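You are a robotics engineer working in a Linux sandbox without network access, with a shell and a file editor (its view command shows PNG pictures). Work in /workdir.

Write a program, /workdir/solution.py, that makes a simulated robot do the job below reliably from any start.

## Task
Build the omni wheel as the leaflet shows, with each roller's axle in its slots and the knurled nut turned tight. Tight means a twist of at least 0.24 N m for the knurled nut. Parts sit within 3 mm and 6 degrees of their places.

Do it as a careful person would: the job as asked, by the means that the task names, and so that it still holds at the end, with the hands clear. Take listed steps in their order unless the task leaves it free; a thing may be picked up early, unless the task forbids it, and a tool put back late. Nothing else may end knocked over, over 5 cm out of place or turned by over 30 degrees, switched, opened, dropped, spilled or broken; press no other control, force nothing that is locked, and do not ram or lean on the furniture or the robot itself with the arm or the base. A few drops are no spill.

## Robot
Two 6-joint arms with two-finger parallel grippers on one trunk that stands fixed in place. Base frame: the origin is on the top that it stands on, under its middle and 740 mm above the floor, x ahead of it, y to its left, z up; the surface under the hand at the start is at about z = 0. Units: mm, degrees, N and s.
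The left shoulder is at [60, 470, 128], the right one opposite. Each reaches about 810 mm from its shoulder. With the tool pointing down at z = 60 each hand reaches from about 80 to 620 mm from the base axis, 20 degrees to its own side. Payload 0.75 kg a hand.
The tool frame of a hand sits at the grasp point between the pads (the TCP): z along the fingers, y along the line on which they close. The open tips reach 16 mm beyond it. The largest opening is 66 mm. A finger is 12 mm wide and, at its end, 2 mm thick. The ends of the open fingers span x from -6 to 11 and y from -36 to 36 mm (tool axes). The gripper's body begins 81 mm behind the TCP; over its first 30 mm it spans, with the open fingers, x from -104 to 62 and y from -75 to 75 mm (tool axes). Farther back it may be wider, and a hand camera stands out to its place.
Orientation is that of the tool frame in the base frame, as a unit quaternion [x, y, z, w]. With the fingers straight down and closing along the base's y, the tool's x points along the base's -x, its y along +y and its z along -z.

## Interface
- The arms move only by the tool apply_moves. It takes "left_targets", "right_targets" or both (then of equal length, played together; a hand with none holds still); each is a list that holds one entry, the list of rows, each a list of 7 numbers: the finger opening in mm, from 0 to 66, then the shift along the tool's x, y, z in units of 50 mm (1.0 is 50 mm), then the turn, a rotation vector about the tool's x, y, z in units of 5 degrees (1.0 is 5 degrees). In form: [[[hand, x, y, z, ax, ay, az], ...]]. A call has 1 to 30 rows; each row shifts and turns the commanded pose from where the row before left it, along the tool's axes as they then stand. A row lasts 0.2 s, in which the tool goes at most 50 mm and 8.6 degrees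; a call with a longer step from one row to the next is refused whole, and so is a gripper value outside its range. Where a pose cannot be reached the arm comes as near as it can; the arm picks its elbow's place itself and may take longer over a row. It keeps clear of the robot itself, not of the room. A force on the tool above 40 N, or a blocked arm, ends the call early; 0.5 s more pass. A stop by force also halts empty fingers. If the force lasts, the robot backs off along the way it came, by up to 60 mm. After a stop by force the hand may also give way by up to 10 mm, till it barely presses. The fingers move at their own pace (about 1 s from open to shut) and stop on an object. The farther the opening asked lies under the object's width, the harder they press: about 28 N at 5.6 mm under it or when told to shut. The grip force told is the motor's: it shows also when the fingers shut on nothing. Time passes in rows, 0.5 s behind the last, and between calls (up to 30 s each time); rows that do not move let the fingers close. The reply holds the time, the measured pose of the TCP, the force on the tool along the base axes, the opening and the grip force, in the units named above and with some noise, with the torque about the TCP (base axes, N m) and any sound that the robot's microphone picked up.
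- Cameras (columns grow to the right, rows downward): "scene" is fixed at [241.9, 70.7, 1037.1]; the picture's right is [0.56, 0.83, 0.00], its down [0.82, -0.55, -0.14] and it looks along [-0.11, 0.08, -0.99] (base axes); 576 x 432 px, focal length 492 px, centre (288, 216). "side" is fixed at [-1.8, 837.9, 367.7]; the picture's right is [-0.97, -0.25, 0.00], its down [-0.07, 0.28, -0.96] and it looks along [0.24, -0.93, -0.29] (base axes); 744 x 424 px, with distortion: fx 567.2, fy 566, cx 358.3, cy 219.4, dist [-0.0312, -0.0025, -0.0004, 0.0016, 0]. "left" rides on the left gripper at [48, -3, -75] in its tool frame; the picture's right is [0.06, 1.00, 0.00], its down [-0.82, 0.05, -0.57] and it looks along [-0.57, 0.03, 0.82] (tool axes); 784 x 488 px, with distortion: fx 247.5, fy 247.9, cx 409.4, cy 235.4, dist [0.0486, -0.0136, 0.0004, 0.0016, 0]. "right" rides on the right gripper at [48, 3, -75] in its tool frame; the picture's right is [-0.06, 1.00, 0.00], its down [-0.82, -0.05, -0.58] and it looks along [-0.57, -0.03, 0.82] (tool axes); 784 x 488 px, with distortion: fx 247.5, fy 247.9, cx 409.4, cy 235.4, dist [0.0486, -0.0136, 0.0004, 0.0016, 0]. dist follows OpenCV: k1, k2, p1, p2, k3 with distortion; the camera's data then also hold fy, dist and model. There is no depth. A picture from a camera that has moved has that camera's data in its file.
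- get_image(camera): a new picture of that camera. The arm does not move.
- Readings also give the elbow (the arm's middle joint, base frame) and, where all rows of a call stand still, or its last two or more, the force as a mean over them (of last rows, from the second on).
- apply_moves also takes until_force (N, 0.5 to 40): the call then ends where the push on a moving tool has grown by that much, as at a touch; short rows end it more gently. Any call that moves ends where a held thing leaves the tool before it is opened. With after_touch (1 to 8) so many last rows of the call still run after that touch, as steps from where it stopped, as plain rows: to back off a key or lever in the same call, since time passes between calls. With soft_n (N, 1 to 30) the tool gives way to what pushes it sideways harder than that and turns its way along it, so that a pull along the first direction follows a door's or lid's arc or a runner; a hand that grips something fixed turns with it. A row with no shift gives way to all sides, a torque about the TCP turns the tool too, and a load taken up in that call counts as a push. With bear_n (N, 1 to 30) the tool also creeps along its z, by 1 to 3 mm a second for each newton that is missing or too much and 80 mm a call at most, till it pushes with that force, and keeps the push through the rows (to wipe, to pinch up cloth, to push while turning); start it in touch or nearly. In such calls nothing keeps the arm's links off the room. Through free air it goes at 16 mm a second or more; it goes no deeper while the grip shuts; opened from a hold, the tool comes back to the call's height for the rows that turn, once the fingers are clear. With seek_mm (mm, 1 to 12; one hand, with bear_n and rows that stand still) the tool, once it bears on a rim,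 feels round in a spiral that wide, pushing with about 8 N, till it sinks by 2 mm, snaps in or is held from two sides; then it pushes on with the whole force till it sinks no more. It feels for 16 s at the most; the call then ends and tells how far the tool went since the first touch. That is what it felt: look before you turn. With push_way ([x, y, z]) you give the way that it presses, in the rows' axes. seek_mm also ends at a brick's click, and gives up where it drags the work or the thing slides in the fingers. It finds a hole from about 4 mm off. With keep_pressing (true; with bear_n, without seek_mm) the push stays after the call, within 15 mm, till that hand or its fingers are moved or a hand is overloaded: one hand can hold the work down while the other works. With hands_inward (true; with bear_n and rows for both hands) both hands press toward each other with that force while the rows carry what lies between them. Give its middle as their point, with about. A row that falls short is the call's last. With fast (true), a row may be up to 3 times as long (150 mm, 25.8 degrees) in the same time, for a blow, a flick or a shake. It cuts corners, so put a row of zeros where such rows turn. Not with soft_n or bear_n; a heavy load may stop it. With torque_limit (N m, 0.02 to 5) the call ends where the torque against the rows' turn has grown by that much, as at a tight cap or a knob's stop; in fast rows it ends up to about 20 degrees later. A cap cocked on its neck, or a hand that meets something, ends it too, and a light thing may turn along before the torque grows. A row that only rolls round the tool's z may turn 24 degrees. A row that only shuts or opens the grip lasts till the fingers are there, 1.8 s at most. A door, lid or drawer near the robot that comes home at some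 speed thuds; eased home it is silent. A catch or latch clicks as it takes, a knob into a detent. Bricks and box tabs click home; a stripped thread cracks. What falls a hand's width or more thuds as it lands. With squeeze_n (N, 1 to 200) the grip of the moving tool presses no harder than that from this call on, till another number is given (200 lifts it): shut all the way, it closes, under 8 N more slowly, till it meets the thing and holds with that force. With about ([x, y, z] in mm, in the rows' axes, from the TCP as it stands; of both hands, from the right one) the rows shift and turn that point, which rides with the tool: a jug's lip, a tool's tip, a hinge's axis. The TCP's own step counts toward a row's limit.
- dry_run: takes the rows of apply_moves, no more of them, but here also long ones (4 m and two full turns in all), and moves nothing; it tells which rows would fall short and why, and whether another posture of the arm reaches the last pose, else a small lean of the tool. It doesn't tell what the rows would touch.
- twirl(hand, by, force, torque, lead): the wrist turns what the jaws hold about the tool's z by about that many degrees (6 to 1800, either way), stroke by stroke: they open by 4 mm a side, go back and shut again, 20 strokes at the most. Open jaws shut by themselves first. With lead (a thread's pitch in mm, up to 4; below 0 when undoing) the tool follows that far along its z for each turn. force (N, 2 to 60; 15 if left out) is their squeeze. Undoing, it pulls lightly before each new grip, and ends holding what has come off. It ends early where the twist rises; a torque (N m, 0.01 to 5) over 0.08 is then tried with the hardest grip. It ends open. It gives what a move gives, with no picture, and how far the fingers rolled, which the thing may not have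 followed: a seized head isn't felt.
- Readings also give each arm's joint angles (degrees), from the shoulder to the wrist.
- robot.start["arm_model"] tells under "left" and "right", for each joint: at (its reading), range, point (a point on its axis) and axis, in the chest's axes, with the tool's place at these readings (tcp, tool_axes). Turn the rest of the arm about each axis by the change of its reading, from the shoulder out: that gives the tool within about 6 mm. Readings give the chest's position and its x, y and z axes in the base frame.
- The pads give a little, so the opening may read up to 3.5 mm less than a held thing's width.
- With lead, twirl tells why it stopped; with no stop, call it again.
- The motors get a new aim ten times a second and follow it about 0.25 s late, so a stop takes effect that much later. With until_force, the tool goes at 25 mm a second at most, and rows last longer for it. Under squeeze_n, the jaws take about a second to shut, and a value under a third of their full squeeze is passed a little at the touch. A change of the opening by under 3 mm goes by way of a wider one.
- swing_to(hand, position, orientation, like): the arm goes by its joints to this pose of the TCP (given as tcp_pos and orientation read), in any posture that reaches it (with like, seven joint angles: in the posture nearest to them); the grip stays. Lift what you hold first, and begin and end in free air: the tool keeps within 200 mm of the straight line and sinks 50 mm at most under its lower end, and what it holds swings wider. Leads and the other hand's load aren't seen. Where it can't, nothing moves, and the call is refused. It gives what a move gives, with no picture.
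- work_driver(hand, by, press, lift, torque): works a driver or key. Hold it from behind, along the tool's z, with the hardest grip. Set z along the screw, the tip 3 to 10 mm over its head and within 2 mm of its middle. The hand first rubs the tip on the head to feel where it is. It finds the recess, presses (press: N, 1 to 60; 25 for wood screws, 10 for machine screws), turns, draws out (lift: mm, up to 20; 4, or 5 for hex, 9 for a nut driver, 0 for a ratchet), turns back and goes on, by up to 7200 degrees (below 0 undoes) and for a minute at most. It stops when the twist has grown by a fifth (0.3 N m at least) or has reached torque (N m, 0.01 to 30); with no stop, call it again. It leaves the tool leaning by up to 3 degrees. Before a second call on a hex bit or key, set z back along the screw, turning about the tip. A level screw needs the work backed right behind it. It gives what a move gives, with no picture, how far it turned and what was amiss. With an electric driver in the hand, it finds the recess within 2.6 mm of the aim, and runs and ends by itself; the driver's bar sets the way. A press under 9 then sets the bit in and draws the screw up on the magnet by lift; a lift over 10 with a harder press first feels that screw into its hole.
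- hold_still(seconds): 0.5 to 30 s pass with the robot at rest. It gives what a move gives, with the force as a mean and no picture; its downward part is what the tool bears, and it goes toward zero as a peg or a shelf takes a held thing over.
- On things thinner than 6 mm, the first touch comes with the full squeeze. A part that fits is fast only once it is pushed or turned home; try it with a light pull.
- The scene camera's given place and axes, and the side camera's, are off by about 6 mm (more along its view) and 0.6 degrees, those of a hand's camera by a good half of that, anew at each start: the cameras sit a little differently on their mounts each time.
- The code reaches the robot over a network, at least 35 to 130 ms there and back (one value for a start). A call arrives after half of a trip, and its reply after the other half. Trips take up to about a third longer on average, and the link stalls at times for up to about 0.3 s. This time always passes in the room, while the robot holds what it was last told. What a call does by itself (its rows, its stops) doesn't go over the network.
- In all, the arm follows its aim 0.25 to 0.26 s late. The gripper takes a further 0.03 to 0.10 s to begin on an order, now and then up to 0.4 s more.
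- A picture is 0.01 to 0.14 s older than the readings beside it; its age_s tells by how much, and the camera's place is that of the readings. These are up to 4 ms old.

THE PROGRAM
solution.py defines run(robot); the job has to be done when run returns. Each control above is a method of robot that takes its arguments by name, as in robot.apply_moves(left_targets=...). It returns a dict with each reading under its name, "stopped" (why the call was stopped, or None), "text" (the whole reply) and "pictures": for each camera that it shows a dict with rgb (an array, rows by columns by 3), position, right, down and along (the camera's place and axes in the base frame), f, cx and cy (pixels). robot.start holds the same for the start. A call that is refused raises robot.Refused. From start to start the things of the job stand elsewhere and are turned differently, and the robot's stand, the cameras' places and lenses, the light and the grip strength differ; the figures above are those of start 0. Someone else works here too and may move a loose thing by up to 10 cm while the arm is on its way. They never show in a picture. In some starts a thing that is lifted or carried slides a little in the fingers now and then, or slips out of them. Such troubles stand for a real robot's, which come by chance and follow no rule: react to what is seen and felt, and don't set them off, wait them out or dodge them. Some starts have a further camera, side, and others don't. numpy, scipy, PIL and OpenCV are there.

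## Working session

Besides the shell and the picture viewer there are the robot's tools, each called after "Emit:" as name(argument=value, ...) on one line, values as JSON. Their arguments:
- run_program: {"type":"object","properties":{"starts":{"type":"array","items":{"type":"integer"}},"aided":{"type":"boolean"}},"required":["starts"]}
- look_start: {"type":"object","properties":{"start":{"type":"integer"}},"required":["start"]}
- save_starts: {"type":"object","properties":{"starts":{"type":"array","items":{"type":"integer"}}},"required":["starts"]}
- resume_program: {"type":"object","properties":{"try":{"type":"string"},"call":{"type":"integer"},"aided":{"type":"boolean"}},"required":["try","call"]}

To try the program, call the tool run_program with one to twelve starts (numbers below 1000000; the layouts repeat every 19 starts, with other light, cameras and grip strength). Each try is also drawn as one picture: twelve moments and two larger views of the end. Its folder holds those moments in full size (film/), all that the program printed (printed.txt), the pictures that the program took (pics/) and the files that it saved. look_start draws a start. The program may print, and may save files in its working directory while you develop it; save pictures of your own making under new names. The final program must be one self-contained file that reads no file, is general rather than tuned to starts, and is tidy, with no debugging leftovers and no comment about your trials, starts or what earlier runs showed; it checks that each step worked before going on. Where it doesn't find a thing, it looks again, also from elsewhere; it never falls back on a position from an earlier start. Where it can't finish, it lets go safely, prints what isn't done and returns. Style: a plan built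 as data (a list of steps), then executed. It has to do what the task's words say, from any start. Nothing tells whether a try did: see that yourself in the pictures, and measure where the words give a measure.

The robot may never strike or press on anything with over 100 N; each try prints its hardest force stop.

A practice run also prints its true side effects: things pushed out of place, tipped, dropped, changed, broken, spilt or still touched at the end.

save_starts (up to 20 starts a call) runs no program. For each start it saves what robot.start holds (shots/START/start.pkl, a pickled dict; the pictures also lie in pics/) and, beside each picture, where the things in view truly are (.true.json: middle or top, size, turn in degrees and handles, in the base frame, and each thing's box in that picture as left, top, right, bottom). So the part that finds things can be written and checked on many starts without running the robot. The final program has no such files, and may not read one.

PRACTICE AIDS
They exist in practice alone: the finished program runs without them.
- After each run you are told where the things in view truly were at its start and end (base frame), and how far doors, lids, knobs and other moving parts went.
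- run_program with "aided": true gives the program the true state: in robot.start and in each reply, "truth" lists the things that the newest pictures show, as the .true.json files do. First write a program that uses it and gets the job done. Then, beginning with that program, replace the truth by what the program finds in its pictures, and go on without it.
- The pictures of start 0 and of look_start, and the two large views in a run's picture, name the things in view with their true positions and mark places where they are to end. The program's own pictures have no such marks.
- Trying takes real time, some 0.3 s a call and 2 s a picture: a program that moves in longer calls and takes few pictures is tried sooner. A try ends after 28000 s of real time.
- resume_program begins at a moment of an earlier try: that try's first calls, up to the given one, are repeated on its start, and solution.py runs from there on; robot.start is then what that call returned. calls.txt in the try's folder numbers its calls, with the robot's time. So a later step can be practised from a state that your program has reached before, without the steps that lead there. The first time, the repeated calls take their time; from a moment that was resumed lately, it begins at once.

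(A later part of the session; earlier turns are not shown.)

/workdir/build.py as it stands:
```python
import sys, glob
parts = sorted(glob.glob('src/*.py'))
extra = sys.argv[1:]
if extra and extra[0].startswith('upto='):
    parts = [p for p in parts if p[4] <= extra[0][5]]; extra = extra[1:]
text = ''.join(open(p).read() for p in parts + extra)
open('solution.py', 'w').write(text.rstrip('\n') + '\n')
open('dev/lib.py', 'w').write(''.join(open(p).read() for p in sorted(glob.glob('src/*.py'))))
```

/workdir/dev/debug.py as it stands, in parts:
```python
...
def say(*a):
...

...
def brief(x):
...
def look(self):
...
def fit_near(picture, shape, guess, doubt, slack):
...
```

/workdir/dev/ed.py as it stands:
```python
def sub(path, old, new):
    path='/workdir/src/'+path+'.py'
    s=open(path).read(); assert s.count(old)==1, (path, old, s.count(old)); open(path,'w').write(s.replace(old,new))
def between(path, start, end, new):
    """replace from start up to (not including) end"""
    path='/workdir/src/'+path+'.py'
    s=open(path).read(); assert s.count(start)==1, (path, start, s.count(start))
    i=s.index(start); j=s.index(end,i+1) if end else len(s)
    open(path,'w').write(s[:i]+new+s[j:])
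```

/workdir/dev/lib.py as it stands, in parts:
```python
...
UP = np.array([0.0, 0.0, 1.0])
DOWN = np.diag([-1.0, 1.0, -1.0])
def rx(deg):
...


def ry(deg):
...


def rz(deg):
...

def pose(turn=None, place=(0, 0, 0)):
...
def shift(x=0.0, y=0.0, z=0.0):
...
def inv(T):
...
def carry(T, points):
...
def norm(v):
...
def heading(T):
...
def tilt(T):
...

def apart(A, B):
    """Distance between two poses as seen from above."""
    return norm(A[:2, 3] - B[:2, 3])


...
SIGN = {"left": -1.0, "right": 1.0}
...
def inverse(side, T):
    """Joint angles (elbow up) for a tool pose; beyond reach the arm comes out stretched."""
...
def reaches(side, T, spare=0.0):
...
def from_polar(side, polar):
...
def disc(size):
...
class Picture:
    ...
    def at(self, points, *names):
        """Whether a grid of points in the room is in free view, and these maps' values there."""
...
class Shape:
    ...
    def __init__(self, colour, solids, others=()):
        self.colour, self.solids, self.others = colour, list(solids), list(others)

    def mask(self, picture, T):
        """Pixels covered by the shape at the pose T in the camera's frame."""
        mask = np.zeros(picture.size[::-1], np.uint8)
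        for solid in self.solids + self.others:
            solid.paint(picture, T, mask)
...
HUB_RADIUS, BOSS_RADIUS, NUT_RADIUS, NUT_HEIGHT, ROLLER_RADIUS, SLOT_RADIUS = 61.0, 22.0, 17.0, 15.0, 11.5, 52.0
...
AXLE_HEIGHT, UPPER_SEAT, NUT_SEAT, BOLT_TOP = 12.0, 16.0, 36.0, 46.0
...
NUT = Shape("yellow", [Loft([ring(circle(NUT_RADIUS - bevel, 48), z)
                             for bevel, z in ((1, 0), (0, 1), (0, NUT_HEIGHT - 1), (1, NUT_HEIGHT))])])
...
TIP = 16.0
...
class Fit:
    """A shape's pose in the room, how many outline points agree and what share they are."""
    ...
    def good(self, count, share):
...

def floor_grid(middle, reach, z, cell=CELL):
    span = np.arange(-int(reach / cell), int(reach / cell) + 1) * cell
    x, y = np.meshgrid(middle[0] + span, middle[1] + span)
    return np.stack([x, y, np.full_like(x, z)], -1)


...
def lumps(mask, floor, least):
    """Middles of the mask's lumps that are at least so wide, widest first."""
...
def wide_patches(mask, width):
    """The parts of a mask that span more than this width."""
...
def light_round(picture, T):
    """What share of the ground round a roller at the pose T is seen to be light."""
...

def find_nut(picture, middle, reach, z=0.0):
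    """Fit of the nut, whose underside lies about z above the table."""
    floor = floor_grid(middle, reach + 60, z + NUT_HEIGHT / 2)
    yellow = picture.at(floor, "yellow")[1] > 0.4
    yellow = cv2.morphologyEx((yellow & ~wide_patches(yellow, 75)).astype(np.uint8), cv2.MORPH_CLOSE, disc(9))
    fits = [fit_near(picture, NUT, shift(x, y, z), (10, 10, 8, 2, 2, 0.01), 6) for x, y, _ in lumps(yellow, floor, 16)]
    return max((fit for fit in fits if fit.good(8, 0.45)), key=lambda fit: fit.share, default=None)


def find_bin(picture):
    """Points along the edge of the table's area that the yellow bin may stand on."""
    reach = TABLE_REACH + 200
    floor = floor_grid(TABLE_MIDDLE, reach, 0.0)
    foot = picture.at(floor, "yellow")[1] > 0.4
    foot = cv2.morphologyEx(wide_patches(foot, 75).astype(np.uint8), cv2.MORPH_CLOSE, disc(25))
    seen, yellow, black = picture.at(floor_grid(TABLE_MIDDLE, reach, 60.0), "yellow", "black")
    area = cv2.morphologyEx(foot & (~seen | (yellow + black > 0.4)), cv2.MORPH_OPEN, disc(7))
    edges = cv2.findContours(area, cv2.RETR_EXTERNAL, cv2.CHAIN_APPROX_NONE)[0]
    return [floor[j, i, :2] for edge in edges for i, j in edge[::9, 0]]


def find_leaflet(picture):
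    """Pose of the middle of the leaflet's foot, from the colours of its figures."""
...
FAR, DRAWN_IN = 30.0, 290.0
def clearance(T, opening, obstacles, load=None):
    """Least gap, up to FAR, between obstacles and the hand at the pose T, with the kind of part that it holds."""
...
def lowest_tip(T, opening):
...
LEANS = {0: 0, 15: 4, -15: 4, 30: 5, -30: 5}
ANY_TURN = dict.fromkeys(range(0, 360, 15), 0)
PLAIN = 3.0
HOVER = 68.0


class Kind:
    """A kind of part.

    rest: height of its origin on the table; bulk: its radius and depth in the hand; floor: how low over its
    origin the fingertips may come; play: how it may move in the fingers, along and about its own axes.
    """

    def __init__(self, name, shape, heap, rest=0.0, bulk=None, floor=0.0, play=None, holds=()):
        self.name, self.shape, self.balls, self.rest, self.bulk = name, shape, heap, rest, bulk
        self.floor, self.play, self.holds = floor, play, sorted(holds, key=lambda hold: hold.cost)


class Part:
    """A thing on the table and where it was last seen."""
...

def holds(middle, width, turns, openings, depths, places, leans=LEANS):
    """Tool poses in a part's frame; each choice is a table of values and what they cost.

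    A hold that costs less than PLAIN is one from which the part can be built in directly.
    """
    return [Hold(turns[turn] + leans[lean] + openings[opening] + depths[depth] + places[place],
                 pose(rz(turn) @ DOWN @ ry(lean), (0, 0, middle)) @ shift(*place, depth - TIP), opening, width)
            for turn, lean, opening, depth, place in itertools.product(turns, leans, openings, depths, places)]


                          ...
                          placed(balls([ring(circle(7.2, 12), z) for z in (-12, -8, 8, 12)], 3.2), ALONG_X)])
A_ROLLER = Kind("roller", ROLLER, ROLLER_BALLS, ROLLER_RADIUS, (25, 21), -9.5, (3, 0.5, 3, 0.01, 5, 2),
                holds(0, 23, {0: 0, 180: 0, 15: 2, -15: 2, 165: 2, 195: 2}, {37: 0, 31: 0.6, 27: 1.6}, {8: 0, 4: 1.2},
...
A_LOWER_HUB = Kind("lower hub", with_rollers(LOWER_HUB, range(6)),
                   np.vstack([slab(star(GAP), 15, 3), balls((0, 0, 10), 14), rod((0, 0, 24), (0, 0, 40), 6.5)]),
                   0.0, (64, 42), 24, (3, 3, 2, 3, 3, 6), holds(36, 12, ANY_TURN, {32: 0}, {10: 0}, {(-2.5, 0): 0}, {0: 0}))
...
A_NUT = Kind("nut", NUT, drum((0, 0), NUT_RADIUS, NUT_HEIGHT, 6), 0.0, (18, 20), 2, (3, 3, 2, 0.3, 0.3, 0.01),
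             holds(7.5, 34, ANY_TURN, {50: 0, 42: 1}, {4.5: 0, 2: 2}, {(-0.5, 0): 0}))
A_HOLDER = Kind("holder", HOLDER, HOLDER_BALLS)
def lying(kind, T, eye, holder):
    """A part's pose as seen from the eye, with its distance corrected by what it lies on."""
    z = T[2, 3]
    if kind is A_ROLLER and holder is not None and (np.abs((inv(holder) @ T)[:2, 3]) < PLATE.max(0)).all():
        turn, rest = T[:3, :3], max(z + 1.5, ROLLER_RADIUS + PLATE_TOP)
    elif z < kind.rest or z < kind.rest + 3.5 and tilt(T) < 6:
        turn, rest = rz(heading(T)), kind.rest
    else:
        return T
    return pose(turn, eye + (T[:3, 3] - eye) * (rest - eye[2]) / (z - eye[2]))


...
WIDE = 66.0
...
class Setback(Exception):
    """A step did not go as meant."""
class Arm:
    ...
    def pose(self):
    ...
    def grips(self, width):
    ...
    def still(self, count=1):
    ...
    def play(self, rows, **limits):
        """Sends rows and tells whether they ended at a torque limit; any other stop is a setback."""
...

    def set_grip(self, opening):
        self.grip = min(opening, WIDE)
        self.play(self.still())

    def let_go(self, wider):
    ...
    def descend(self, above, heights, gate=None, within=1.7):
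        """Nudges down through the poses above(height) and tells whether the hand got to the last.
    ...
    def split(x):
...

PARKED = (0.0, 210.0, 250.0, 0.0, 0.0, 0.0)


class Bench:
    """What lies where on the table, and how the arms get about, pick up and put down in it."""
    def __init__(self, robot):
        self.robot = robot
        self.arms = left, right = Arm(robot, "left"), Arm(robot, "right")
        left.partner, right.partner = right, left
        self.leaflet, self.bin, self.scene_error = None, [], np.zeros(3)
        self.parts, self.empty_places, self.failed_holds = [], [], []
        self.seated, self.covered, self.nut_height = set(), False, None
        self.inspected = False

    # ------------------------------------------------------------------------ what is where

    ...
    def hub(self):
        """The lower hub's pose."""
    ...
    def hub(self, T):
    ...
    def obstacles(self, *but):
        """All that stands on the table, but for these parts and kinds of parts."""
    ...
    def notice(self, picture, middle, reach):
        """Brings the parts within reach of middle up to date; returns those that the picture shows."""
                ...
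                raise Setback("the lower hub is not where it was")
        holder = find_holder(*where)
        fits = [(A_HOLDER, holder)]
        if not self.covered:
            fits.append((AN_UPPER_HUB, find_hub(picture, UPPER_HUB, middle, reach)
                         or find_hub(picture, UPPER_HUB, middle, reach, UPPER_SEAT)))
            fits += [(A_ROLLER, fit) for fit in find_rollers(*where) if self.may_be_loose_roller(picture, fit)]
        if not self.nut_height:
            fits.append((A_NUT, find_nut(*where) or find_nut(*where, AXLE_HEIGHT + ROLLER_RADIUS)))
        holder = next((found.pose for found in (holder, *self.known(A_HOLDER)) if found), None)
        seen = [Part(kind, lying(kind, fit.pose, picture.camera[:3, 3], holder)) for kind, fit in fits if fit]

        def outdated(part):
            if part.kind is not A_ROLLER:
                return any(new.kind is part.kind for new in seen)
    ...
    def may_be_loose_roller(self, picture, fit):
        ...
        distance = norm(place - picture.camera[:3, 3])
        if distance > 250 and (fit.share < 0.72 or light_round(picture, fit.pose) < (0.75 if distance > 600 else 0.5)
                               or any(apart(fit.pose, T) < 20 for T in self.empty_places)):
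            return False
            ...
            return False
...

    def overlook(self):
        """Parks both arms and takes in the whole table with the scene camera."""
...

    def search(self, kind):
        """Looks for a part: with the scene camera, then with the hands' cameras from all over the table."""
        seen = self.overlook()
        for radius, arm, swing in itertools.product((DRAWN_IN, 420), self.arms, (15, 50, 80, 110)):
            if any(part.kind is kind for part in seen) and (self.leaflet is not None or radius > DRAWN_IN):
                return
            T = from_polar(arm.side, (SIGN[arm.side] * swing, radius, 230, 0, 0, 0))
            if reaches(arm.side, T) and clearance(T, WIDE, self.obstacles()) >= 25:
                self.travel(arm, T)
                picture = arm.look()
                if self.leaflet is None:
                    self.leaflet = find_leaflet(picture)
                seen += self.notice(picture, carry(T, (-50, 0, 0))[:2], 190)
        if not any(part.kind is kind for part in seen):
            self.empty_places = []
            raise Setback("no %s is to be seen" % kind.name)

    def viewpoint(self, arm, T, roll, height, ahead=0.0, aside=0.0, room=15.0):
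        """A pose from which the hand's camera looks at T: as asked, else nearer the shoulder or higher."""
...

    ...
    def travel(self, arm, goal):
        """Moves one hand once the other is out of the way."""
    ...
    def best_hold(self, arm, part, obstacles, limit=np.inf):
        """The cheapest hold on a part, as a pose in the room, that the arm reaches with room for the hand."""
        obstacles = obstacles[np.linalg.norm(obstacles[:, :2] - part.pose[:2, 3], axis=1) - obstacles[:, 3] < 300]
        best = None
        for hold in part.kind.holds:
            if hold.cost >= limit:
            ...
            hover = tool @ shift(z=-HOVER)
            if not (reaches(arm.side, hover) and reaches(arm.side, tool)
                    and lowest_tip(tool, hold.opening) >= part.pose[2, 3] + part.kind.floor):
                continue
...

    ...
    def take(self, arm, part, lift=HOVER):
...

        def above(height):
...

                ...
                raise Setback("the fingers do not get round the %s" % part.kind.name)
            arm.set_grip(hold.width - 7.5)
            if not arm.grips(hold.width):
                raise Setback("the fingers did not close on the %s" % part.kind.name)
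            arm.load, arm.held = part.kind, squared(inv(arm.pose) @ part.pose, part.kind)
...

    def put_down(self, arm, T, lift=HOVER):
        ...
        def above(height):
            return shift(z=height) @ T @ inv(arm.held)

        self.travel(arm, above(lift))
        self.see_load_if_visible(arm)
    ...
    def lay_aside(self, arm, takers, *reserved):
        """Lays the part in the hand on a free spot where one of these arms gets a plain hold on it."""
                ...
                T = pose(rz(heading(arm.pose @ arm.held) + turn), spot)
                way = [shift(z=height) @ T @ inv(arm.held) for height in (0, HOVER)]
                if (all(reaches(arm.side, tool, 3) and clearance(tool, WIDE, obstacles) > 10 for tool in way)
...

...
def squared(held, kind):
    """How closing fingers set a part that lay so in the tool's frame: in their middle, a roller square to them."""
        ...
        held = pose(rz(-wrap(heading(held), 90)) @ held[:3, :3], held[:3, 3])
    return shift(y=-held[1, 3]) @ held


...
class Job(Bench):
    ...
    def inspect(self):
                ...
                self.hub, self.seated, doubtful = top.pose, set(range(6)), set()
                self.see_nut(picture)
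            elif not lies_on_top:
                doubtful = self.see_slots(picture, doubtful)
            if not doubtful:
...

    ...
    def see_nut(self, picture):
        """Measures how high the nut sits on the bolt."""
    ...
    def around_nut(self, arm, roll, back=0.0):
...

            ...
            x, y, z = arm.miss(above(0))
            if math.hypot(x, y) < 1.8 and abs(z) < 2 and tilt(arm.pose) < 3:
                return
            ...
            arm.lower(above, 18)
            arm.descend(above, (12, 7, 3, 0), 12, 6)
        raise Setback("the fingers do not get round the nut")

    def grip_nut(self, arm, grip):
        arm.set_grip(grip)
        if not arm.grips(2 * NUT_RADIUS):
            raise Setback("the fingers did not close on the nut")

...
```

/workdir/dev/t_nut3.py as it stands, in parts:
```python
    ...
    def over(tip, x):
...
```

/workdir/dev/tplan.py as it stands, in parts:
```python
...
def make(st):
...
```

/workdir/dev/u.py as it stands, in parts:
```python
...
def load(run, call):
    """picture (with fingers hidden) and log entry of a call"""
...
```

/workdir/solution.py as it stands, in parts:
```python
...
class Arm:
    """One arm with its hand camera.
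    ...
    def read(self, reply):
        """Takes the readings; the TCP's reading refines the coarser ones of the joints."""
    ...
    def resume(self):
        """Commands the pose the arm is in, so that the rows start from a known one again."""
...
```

View /tmp/a.png

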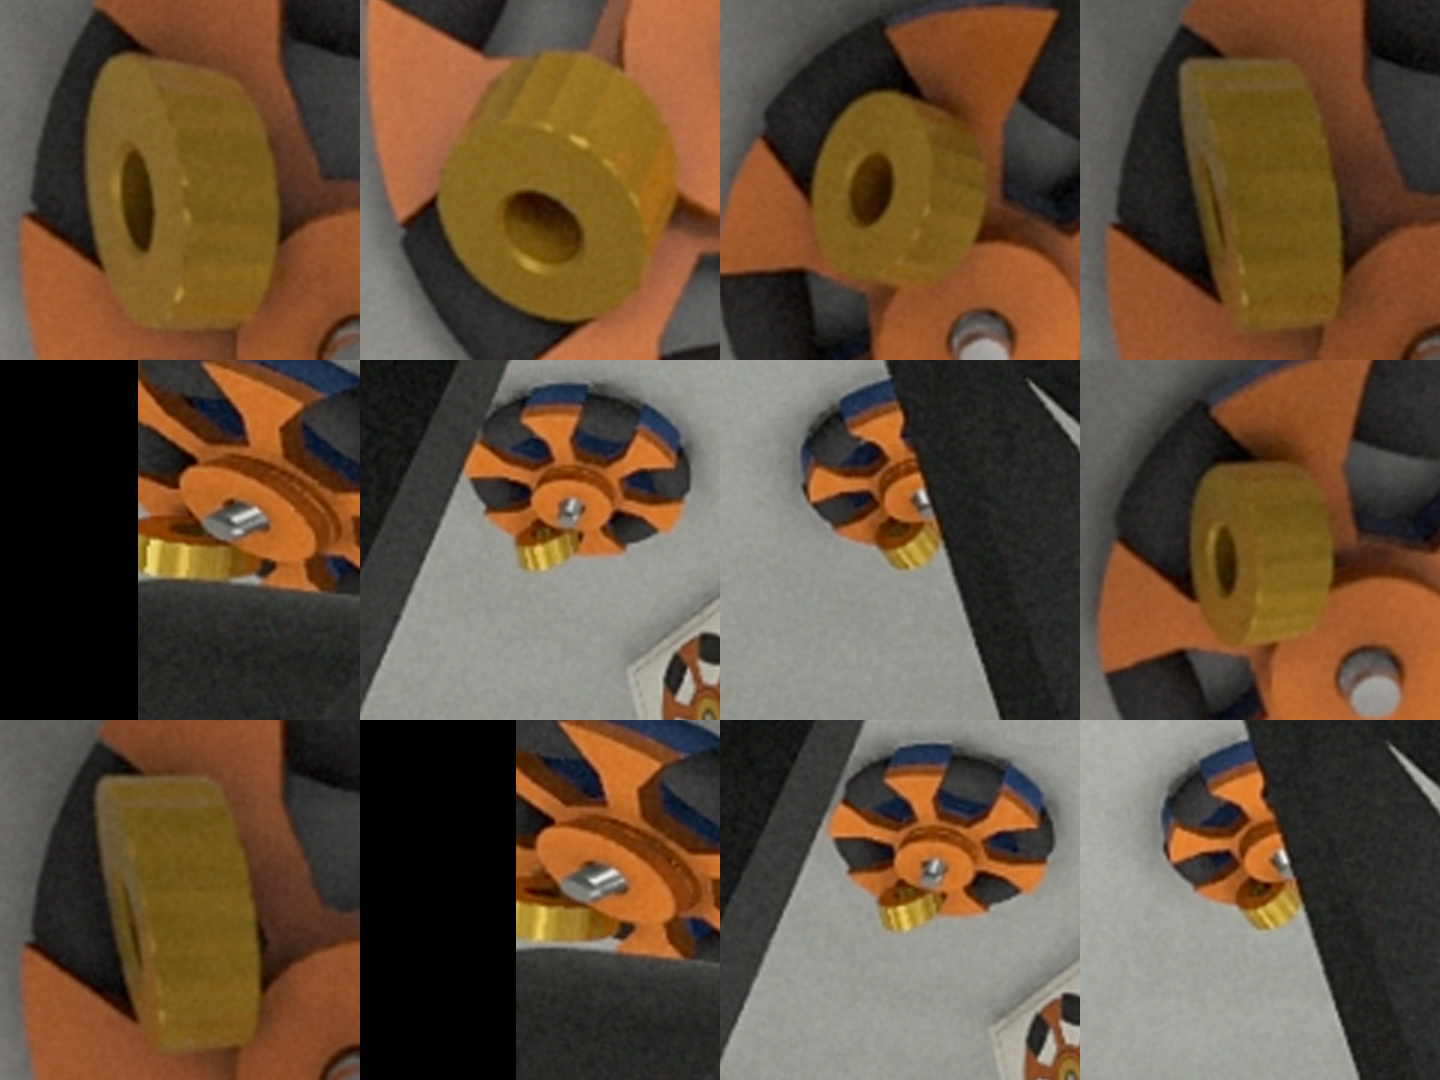

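```bash
cd /workdir && cat > /tmp/e1.py <<'E'
import sys; sys.path.insert(0,'dev')
from ed import *
# late gripper
sub('e_arm','''    def set_grip(self, opening):
        self.grip = min(opening, WIDE)
        self.play(self.still())
''','''    def set_grip(self, opening, width=None):
        """Moves the fingers, which may start late; tells whether they got there, or onto a thing of this width."""
        self.grip = min(opening, WIDE)
        for rows in (1, 3):
            self.play(self.still(rows))
            if self.grips(width or self.grip):
                return True
        return False
''')
sub('f_bench','''            arm.set_grip(hold.width - 7.5)
            if not arm.grips(hold.width):
''','''            if not arm.set_grip(hold.width - 7.5, hold.width):
''')
sub('g_job','''        arm.set_grip(grip)
        if not arm.grips(2 * NUT_RADIUS):
''','''        if not arm.set_grip(grip, 2 * NUT_RADIUS):
''')
# height round the nut
sub('g_job','''math.hypot(x, y) < 1.8 and abs(z) < 2 and''','''math.hypot(x, y) < 1.8 and -3.5 < z < 1.2 and''')
sub('g_job','''arm.descend(above, (12, 7, 3, 0), 12, 6)''','''arm.descend(above, (12, 8, 4.5, 2), 12, 6)''')
# search
between('f_bench','    def search(self, kind):','    def viewpoint(','''    def search(self, kind):
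        """Looks for a part: with the scene camera, then with the hands' cameras from all over the table."""
        seen = self.overlook()
        for (radius, roll), arm, swing in itertools.product(SEARCH_VIEWS, self.arms, (15, 50, 80, 110)):
            if any(part.kind is kind for part in seen) and (self.leaflet is not None or radius > DRAWN_IN):
                return
            T = from_polar(arm.side, (SIGN[arm.side] * swing, radius, 230, 0, 0, roll))
            if reaches(arm.side, T) and clearance(T, WIDE, self.obstacles()) >= 25:
                self.travel(arm, T)
                picture = arm.look()
                if self.leaflet is None:
                    self.leaflet = find_leaflet(picture)
                seen += self.notice(picture, carry(T, (-50, 0, 0))[:2], 190)
        if not any(part.kind is kind for part in seen):
            self.empty_places, self.wariness = [], 0.6 * self.wariness
            raise Setback("no %s is to be seen" % kind.name)

''')
sub('f_bench','''PARKED = (0.0, 210.0, 250.0, 0.0, 0.0, 0.0)
''','''PARKED = (0.0, 210.0, 250.0, 0.0, 0.0, 0.0)
# Radius and roll of the hand; rolled round, its camera looks back at the arm's foot.
SEARCH_VIEWS = [(DRAWN_IN, 0), (420, 0), (DRAWN_IN, 150)]
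''')
sub('f_bench','''        self.inspected = False

''','''        self.inspected, self.wariness = False, 1.0

''')
sub('f_bench','''        if distance > 250 and (fit.share < 0.72 or light_round(picture, fit.pose) < (0.75 if distance > 600 else 0.5)
                               or any(apart(fit.pose, T) < 20 for T in self.empty_places)):''','''        if distance > 250 and (fit.share < 0.5 + 0.22 * self.wariness
                               or light_round(picture, fit.pose) < (0.75 if distance > 600 else 0.5) * self.wariness
                               or any(apart(fit.pose, T) < 20 for T in self.empty_places)):''')
# tilted nut
between('c_search','def find_nut(','def find_bin(','''def nut_at(middle, turn, lean):
    return pose(rz(turn) @ rx(lean), middle) @ shift(z=-NUT_HEIGHT / 2)


def find_nut(picture, middle, reach):
    """Fit of the nut: level on the table, or else higher up and tilted, as it may come to lie after a fall."""
    floor = floor_grid(middle, reach + 60, NUT_HEIGHT / 2)
    yellow = picture.at(floor, "yellow")[1] > 0.4
    yellow = cv2.morphologyEx((yellow & ~wide_patches(yellow, 95)).astype(np.uint8), cv2.MORPH_CLOSE, disc(9))
    places, eye = lumps(yellow, floor, 13)[:4], picture.camera[:3, 3]
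    best = max((fit_near(picture, NUT, nut_at(place, 0, 0), (10, 10, 8, 2, 2, 0.01), 6) for place in places),
               key=lambda fit: fit.share * fit.good(8, 0), default=Fit(None))
    least = max(best.share + 0.1, 0.6)
    for place, z, (turn, lean) in itertools.product(places if least < 0.95 else (), (15, 34), NUT_TILTS):
        fit = fit_near(picture, NUT, nut_at(at_height(eye, place, z), turn, lean), (10, 10, 10, 25, 25, 0.01), 7)
        if fit.good(10, least):
            x, y, _ = fit.pose[:3, 2] * np.sign(fit.pose[2, 2])
            turn = math.degrees(math.atan2(x, -y))
            best = Fit(nut_at(carry(fit.pose, UP * NUT_HEIGHT / 2), turn, tilt(fit.pose)), fit.count, fit.share)
            least = fit.share
    return best if best.good(8, 0.45) else None


''')
sub('c_search','''

def floor_grid(''','''NUT_TILTS = [(0, 0)] + [(turn, 50) for turn in range(0, 360, 60)] + [(turn, 90) for turn in range(0, 180, 45)]


def floor_grid(''')
sub('a_geometry','''def apart(A, B):''','''def at_height(eye, point, z):
    """Where the line of sight to a point passes this height."""
    return eye + (point - eye) * (z - eye[2]) / (point[2] - eye[2])


def apart(A, B):''')
sub('d_room','''eye + (T[:3, 3] - eye) * (rest - eye[2]) / (z - eye[2]))''','''at_height(eye, T[:3, 3], rest))''')
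sub('f_bench','''find_nut(*where) or find_nut(*where, AXLE_HEIGHT + ROLLER_RADIUS)''','''find_nut(*where)''')
E
python3 /tmp/e1.py && python3 build.py dev/debug.py && cd dev && cat > t_n2.py <<'E'
from u import *
import sys
for run in sys.argv[1:]:
  for d in sorted(glob.glob('/workdir/runs/%s'%run)):
    r=d.split('/')[-1]
    L=pickle.load(open(d+'/log.pkl','rb')); n=0
    for e in L:
        t=[(t['centre'],t['tilt']) for t in e[6] or [] if t['name']=='knurled nut']
        if t and (e[1]=='scene' or e[2][-1] in('approach','search','inspect') and not e[7]['load']) and (e[0]>330 if '59' in r else True):
            p,_=load(r,e[0]); c=np.array(t[0][0],float)
            if norm(p.camera[:2,3]-c[:2])>300 and e[1]!='scene': continue
            t0=time.time(); f=find_nut(p,c[:2]+15,120)
            print(r[4:],e[0],e[1],'true tilt',t[0][1],'d%.0f'%norm(p.camera[:3,3]-c),f and ('err',carry(f.pose,(0,0,7.5))-c,'tilt %.0f h%.0f'%(tilt(f.pose),heading(f.pose)),f.count,'%.2f'%f.share),'%.1fs'%(time.time()-t0))
            n+=1
            if n>=(16 if '59' in r else 3): break
E
python3 t_n2.py 032_start59 032_start6[45]
```

```text
start59 334 scene true tilt 51 d1056 ('err', array([  3.08,   5.37, -19.41]), 'tilt 50 h60', 16, '1.00') 0.4s
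start59 336 right true tilt 51 d141 ('err', array([ 2.62,  1.82, -0.3 ]), 'tilt 48 h45', 97, '0.93') 0.4s
start59 338 right true tilt 51 d130 ('err', array([ 2.91,  1.43, -1.12]), 'tilt 46 h47', 98, '0.93') 0.4s
start59 340 right true tilt 51 d153 ('err', array([ 2.48,  2.13, -1.46]), 'tilt 46 h43', 71, '0.91') 0.4s
start59 353 scene true tilt 66 d1056 ('err', array([ 10.22,   0.58, -25.53]), 'tilt 50 h60', 13, '0.87') 0.4s
start59 355 right true tilt 66 d143 ('err', array([2.22, 1.77, 0.03]), 'tilt 65 h54', 92, '0.92') 0.4s
start59 357 scene true tilt 66 d1056 ('err', array([-1.4 ,  7.02, -3.57]), 'tilt 50 h60', 14, '0.88') 0.4s
start59 366 right true tilt 66 d154 ('err', array([2.34, 1.74, 0.34]), 'tilt 65 h53', 72, '0.99') 0.4s
start59 368 scene true tilt 66 d1056 ('err', array([ 1.23,  5.08, -7.44]), 'tilt 50 h60', 14, '0.88') 0.3s
start59 370 right true tilt 66 d142 ('err', array([2.34, 1.62, 0.3 ]), 'tilt 65 h54', 86, '0.85') 0.3s
start59 372 scene true tilt 66 d1056 ('err', array([ 10.62,   0.38, -26.06]), 'tilt 50 h60', 14, '0.93') 0.3s
start59 385 right true tilt 66 d348 ('err', array([ 3.79,  2.45, -0.46]), 'tilt 65 h52', 27, '0.93') 0.4s
start59 387 right true tilt 66 d154 ('err', array([2.16, 1.87, 0.74]), 'tilt 64 h54', 74, '0.96') 0.5s
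start59 389 right true tilt 66 d147 ('err', array([ 1.72,  1.19, -0.17]), 'tilt 67 h54', 65, '0.94') 0.4s
start59 391 scene true tilt 66 d1056 ('err', array([-1.17,  6.88, -3.9 ]), 'tilt 50 h60', 13, '0.81') 0.3s
start59 393 right true tilt 66 d144 ('err', array([1.81, 1.54, 0.23]), 'tilt 65 h54', 88, '0.90') 0.3s
start64 7 scene true tilt 0 d1126 ('err', array([ 4.33,  8.52, -0.5 ]), 'tilt 0 h-0', 21, '1.00') 0.0s
start64 42 scene true tilt 0 d1126 ('err', array([ 4.3 ,  8.64, -0.5 ]), 'tilt 0 h-0', 21, '1.00') 0.0s
start64 254 right true tilt 0 d229 None 0.0s
start65 7 scene true tilt 0 d1070 ('err', array([ 4.92, -1.09, -0.5 ]), 'tilt 0 h-0', 26, '0.96') 0.0s
start65 30 scene true tilt 0 d1070 ('err', array([ 4.88, -1.12, -0.5 ]), 'tilt 0 h-0', 26, '0.96') 0.0s
start65 57 scene true tilt 0 d1070 ('err', array([ 4.92, -1.09, -0.5 ]), 'tilt 0 h-0', 26, '0.96') 0.0s
```

```bash
cd /workdir && grep -n "NUT_TILTS\|SEARCH_VIEWS\|wariness\|def at_height\|def set_grip" src/*.py | cut -c1-140
```

```text
src/a_geometry.py:88:def at_height(eye, point, z):
src/c_search.py:8:NUT_TILTS = [(0, 0)] + [(turn, 50) for turn in range(0, 360, 60)] + [(turn, 90) for turn in range(0, 180, 45)]
src/c_search.py:117:    for place, z, (turn, lean) in itertools.product(places if least < 0.95 else (), (15, 34), NUT_TILTS):
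src/e_arm.py:130:    def set_grip(self, opening, width=None):
src/f_bench.py:5:SEARCH_VIEWS = [(DRAWN_IN, 0), (420, 0), (DRAWN_IN, 150)]
src/f_bench.py:18:        self.inspected, self.wariness = False, 1.0
src/f_bench.py:91:        if distance > 250 and (fit.share < 0.5 + 0.22 * self.wariness
src/f_bench.py:92:                               or light_round(picture, fit.pose) < (0.75 if distance > 600 else 0.5) * self.wariness
src/f_bench.py:115:        for (radius, roll), arm, swing in itertools.product(SEARCH_VIEWS, self.arms, (15, 50, 80, 110)):
src/f_bench.py:126:            self.empty_places, self.wariness = [], 0.6 * self.wariness
```

```bash
cd /workdir && cat > /tmp/e2.py <<'E'
import sys; sys.path.insert(0,'dev')
from ed import *
sub('c_search','(15, 34), NUT_TILTS','(15, 34, 52), NUT_TILTS')
sub('b_vision','''        self.colour, self.solids, self.others = colour, list(solids), list(others)
''','''        self.colour, self.solids, self.others = colour, list(solids), list(others)
        self.middle = self.solids[0].corners.mean((0, 1))

    def lowest(self, T):
        return carry(T, self.solids[0].corners)[..., 2].min()
''')
sub('d_room','''floor: how low over its
    origin the fingertips may come;''','''floor: how low over its
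    underside the fingertips may come;''')
sub('d_room','''def holds(middle, width, turns, openings, depths, places, leans=LEANS):''','''def holds(middle, width, turns, openings, depths, places, leans=LEANS, roll=0):''')
sub('d_room','''pose(rz(turn) @ DOWN @ ry(lean), (0, 0, middle)) @ shift(*place, depth - TIP), opening, width)''',
 '''pose(rz(turn) @ DOWN @ ry(lean) @ rz(roll), (0, 0, middle)) @ shift(*place, depth - TIP), opening, width)''')
sub('d_room','(25, 21), -9.5,','(25, 21), 2,')
sub('d_room','''             holds(7.5, 34, ANY_TURN, {50: 0, 42: 1}, {4.5: 0, 2: 2}, {(-0.5, 0): 0}))''',
'''             holds(7.5, 34, ANY_TURN, {50: 0, 42: 1}, {4.5: 0, 2: 2}, {(-0.5, 0): 0},
                   {**LEANS, **dict.fromkeys((50, -50, 70, -70, 90, -90), 6)})
             + holds(7.5, NUT_HEIGHT, ANY_TURN, {32: 0, 24: 1}, {-2: 0, -7: 1}, {(-3, 0): 0}, {90: 7, -90: 7}, 90))''')
sub('d_room','HOVER = 68.0\n','HOVER, STEEPEST = 68.0, 41.0\n')
sub('f_bench','''        best = None
        for hold''','''        best, floor = None, part.kind.shape.lowest(part.pose) + part.kind.floor
        for hold''')
sub('f_bench','''            if not (reaches(arm.side, hover) and reaches(arm.side, tool)
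                    and lowest_tip(tool, hold.opening) >= part.pose[2, 3] + part.kind.floor):''','''            if not (tilt(tool) < STEEPEST and lowest_tip(tool, hold.opening) >= floor
                    and reaches(arm.side, hover) and reaches(arm.side, tool)):''')
sub('f_bench','''            return shift(z=height) @ T @ inv(arm.held)

        self.travel(arm, above(lift))''','''            return shift(z=height) @ setting_down(arm, T)

        self.travel(arm, above(lift))''')
sub('f_bench','''way = [shift(z=height) @ T @ inv(arm.held) for height''','''way = [shift(z=height) @ setting_down(arm, T) for height''')
sub('f_bench','''    return shift(y=-held[1, 3]) @ held
''','''    return shift(y=-carry(held, kind.shape.middle)[1]) @ held


def setting_down(arm, T):
    """The tool's pose that lays its load at T; if the hand cannot lean so far, the load is set on its edge to tip over."""
    way = (T @ inv(arm.held))[:3, 2]
    excess = math.degrees(math.acos(np.clip(-way[2], -1, 1))) - STEEPEST
    if excess > 0:
        axis = np.cross(UP, way)
        T = pose(Rotation.from_rotvec(excess * axis / norm(axis), degrees=True).as_matrix() @ T[:3, :3], T[:3, 3])
        T[2, 3] -= arm.load.shape.lowest(T)
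    return T @ inv(arm.held)
''')
sub('g_job','''                self.see_nut(picture)
            elif not lies_on_top:''','''                self.see_nut(picture)
                self.notice(picture, self.hub[:2, 3], 100)
            elif not lies_on_top:''')
E
python3 /tmp/e2.py && python3 build.py dev/debug.py && cd dev && cat > t_n3.py <<'E'
from tplan import *
j=make(2); j.parts=[p for p in j.parts if p.kind in (A_HOLDER,A_LOWER_HUB)]
j.hub=pose(rz(45.9),(347.3,-60,0)); j.covered=True; j.seated=set(range(6))
for T in (nut_at((354.5,-97.3,35.5),45,48),nut_at((353.3,-98.3,36),54,65),nut_at((250,-150,17),20,90),nut_at((250,-150,13),200,25),nut_at((250,-150,7.5),0,0)):
    p=Part(A_NUT,T)
    for arm in j.arms:
        t0=time.time(); h=j.best_hold(arm,p,j.obstacles(p))
        print(arm.side,h and ('%.1f'%h.cost,'tilt %.0f'%tilt(h.tool),h.width,h.opening,inverse(arm.side,h.tool)),'%.1fs'%(time.time()-t0))
        if h:
            arm.load,arm.held=A_NUT,squared(inv(h.tool)@T,A_NUT); arm.q=inverse(arm.side,h.tool@shift(z=-68))
            j.put_down=lambda a,T:print('   down',T[:3,3],'tool tilt %.0f'%tilt(setting_down(a,T)),'nut tilt %.0f'%tilt(setting_down(a,T)@a.held),'low %.1f tip %.1f'%(NUT.lowest(setting_down(a,T)@a.held),lowest_tip(setting_down(a,T),h.width+12)),inverse(a.side,setting_down(a,T)))
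            j.lay_aside(arm,j.arms)
E
python3 t_n3.py; python3 tplan.py | grep -v "plain" | head -50 | cut -c1-150
```

```text
left ('6.4', 'tilt 22', 34, 50, array([  65.01,   49.58,   49.17,   -8.45,   60.73, -157.19])) 0.0s
   down [240. -80.   0.] tool tilt 41 nut tilt 29 low -0.0 tip 9.3 [  79.49   33.55   91.29  -50.11   28.96 -106.28]
right ('5.2', 'tilt 18', 34, 50, array([ 43.84,  29.19,  85.22,  19.58,  67.2 , -99.06])) 0.0s
   down [ 400. -160.    0.] tool tilt 30 nut tilt 0 low -0.0 tip 2.4 [ 55.46  32.65  89.13 -32.09  67.73 -64.6 ]
left ('7.4', 'tilt 25', 34, 42, array([  66.83,   48.89,   51.25,  -14.65,   58.89, -143.9 ])) 0.0s
   down [240. -80.   0.] tool tilt 41 nut tilt 49 low 0.0 tip 12.1 [ 81.31  35.66  86.68 -50.04  37.47 -99.21]
right ('7.1', 'tilt 29', 15.0, 32, array([ 63.53,  22.23,  99.02, -34.38,  52.08,  26.14])) 0.1s
   down [ 320. -160.    0.] tool tilt 41 nut tilt 49 low 0.0 tip 8.6 [ 69.83  21.44 111.36 -49.5   59.61  31.74]
left None 0.0s
right ('6.1', 'tilt 15', 34, 50, array([ 65.36,   8.52, 121.95, -16.62,  40.07, -32.77])) 0.0s
   down [ 240. -160.    0.] tool tilt 41 nut tilt 49 low -0.0 tip 12.1 [ 76.13  28.67  99.69 -29.89  82.53 -36.56]
left ('0.0', 'tilt 25', 34, 50, array([73.43, 49.92, 53.69, -1.85, 51.45,  4.27])) 0.0s
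   down [240. -60.   0.] tool tilt 0 nut tilt 0 low -0.0 tip 3.0 [71.21 49.17 52.36 -0.   78.47 31.21]
right ('0.0', 'tilt 25', 34, 50, array([ 68.47,  26.01,  97.81, -16.78,  76.02,  -4.59])) 0.0s
   down [ 240. -120.    0.] tool tilt 0 nut tilt 0 low -0.0 tip 3.0 [ 62.81  18.2  107.59  -0.    54.21 -17.19]
left ('5.3', 'tilt 30', 34, 50, array([ 65.29,  57.51,  41.75,  26.79,  64.88, 117.16])) 0.0s
   down [ 260. -140.    0.] tool tilt 30 nut tilt 0 low -0.0 tip 2.4 [  79.01   53.01   50.55  -26.26   58.54 -120.66]
right ('0.0', 'tilt 0', 34, 50, array([ 59.3 ,  14.95, 112.77,   0.  ,  52.27,  -0.7 ])) 0.0s
   down [ 260. -140.    0.] tool tilt 0 nut tilt 0 low 0.0 tip 3.0 [ 58.78  17.03 109.47   0.    53.49  -1.22]
0 [173. -14.] suits True workers ['right', 'left'] slots [6, 6] 0.06s
      roller [ 58.  248.   11.5] ['4.1 tilt15 turn0 w23 o37', None]
      roller [200.  345.   11.5] ['4.1 tilt15 turn0 w23 o37', None]
      nut [ 184. -312.    0.] [None, '4.0 tilt15 turn-60 w34 o50']
1 [203. -40.] suits True workers ['right', 'left'] slots [4, 6] 0.06s
      roller [ 91.  -19.   11.5] ['7.2 tilt30 turn-15 w23 o37', '7.1 tilt30 turn-15 w23 o37']
      roller [281. 262.  19.] ['0.8 tilt0 turn0 w23 o31', None]
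      upper hub [ 138. -259.    0.] [None, '6.0 tilt15 turn0 w44 o60']
2 [347. -62.] suits True workers ['right'] slots [1, 6] 0.09s
      roller [154.  261.   11.5] ['4.1 tilt15 turn0 w23 o37', None]
3 [150.  16.] suits True workers ['left', 'right'] slots [6, 6] 0.12s
      roller [ 99.  146.   11.5] ['1.8 tilt0 turn0 w23 o27', '8.0 tilt15 turn57 w35 o46']
      roller [ 18.  307.   11.5] ['5.1 tilt30 turn0 w23 o37', None]
4 [323.   7.] suits True workers ['left', 'right'] slots [4, 4] 0.06s
      roller [203.  359.   11.5] ['4.0 tilt15 turn0 w23 o37', None]
      roller [424.  209.   11.5] ['2.3 tilt0 turn-15 w23 o37', None]
5 [266. -76.] suits True workers ['right'] slots [2, 6] 0.05s
      upper hub [ 210. -348.    0.] [None, '6.0 tilt15 turn45 w44 o60']
6 [209.  72.] suits False workers ['left'] slots [6, 3] 0.04s
      roller [371.  217.   11.5] ['2.4 tilt0 turn-15 w23 o37', None]
7 [334.  14.] suits True workers ['left', 'right'] slots [4, 4] 0.06s
      nut [ 224. -337.    0.] [None, '4.0 tilt15 turn-90 w34 o50']
8 [243. -57.] suits True workers ['right', 'left'] slots [3, 6] 0.08s
      roller [ 80.  -20.   11.5] ['9.2 tilt30 turn90 w44 o56', '9.1 tilt30 turn-57 w35 o46']
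      roller [ 44. 226.  19.] ['2.6 tilt0 turn15 w23 o31', None]
      nut [ 108. -346.    0.] [None, '5.0 tilt30 turn-60 w34 o50']
9 [217.  71.] suits False workers ['left'] slots [6, 3] 0.03s
      roller [ 79.  112.   11.5] ['2.0 tilt0 turn15 w23 o37', '4.0 tilt15 turn0 w23 o37']
10 [194. -27.] suits True workers ['right', 'left'] slots [6, 6] 0.06s
      roller [389.  184.   11.5] ['2.4 tilt0 turn-15 w23 o37', None]
      roller [204. 148.  17.] ['4.1 tilt0 turn57 w35 o46', '9.1 tilt30 turn57 w35 o46']
11 [303.   5.] suits True workers ['left', 'right'] slots [5, 5] 0.07s
      roller [ 85.  -30.   11.5] ['3.1 tilt0 turn0 w23 o37', '3.4 tilt0 turn0 w23 o37']
      roller [ 72.  274.   11.5] ['5.1 tilt30 turn0 w23 o37', None]
      nut [ 185. -373.    0.] [None, '4.0 tilt15 turn0 w34 o50']
12 [252.  77.] suits False workers ['left'] slots [6, 2] 0.04s
      roller [104.  341.   11.5] ['5.0 tilt30 turn0 w23 o37', None]
      roller [172.  373.   11.5] ['5.0 tilt30 turn0 w23 o37', None]
      nut [  58. -265.    0.] [None, '4.0 tilt15 turn-75 w34 o50']
13 [305.  20.] suits True workers ['left', 'right'] slots [6, 4] 0.05s
      roller [512.  216.   11.5] ['5.3 tilt30 turn0 w23 o37', None]
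      roller [202.  324.   11.5] ['4.1 tilt15 turn0 w23 o37', None]
14 [ 312. -129.] suits True workers ['right'] slots [0, 6] 0.04s
      roller [515.  190.   11.5] ['3.4 tilt0 turn0 w23 o37', None]
      roller [455.  -40.   11.5] ['5.1 tilt30 turn0 w23 o37', '6.2 tilt15 turn15 w23 o37']
15 [364. -10.] suits False workers ['right'] slots [3, 4] 0.03s
      roller [265. 263.  17.] ['4.1 tilt0 turn57 w35 o46', None]
      roller [120.  277.   11.5] ['4.1 tilt15 turn0 w23 o37', None]
16 [285.  11.] suits True workers ['left', 'right'] slots [6, 4] 0.05s
      roller [189.  315.   11.5] ['4.0 tilt15 turn0 w23 o37', None]
```

```bash
cd /workdir && cat > dev/drops.py <<'E'


# ============================================================================ DROP TEST (not in the final file)
import random
DROP = {"rng": None, "left": {"roller": 2, "upper hub": 1, "nut": 1}, "fuse": None, "load": None}
_play = Arm.play
def play(self, rows, **limits):
    if DROP["rng"] is None:
        DROP["rng"] = random.Random(int(abs(self.robot.start["left_tcp_pos"][0] * 1000 + self.robot.start["right_tcp_pos"][1] * 77 + self.robot.start["left_ft_force"][0] * 1e4)))
    rng = DROP["rng"]
    if not self.load:
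        if not self.partner.load: DROP["load"] = None
        return _play(self, rows, **limits)
    name = self.load.name
    if DROP["load"] is None:
        DROP["load"] = name
        chance = {"roller": 0.33}.get(name, 0.9)
        DROP["fuse"] = rng.randint(9, {"roller": 42, "upper hub": 55, "nut": 42}.get(name, 10)) if DROP["left"].get(name, 0) and rng.random() < chance else None
    if DROP["fuse"] is None or limits or DROP["fuse"] >= len(rows):
        if DROP["fuse"] is not None: DROP["fuse"] -= len(rows)
        return _play(self, rows, **limits)
    k, DROP["fuse"] = max(DROP["fuse"], 0), None
    DROP["left"][name] -= 1
    rows = rows[:k] + [[min(66.0, self.opening + 12)] + r[1:] for r in rows[k:k + 2]] + [[min(66.0, self.opening + 12)] + [0.0] * 6] * 2
    _play(self, rows); _play(self, self.still())
    say("TEXT test drop", name, "at", brief(self.pose))
    self.resume()
    raise Setback("test drop")
Arm.play = play
E
python3 build.py dev/debug.py dev/drops.py && python3 -c "import ast;ast.parse(open('solution.py').read())" && python3 dev/names.py | tail -5
```

```text
undefined set()
unused ['_', '_fit_shape'] set()
attrs? []
long [1444, 1479, 2002, 2012, 2043, 2066, 2074, 2087, 2108, 2117, 2123]
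```

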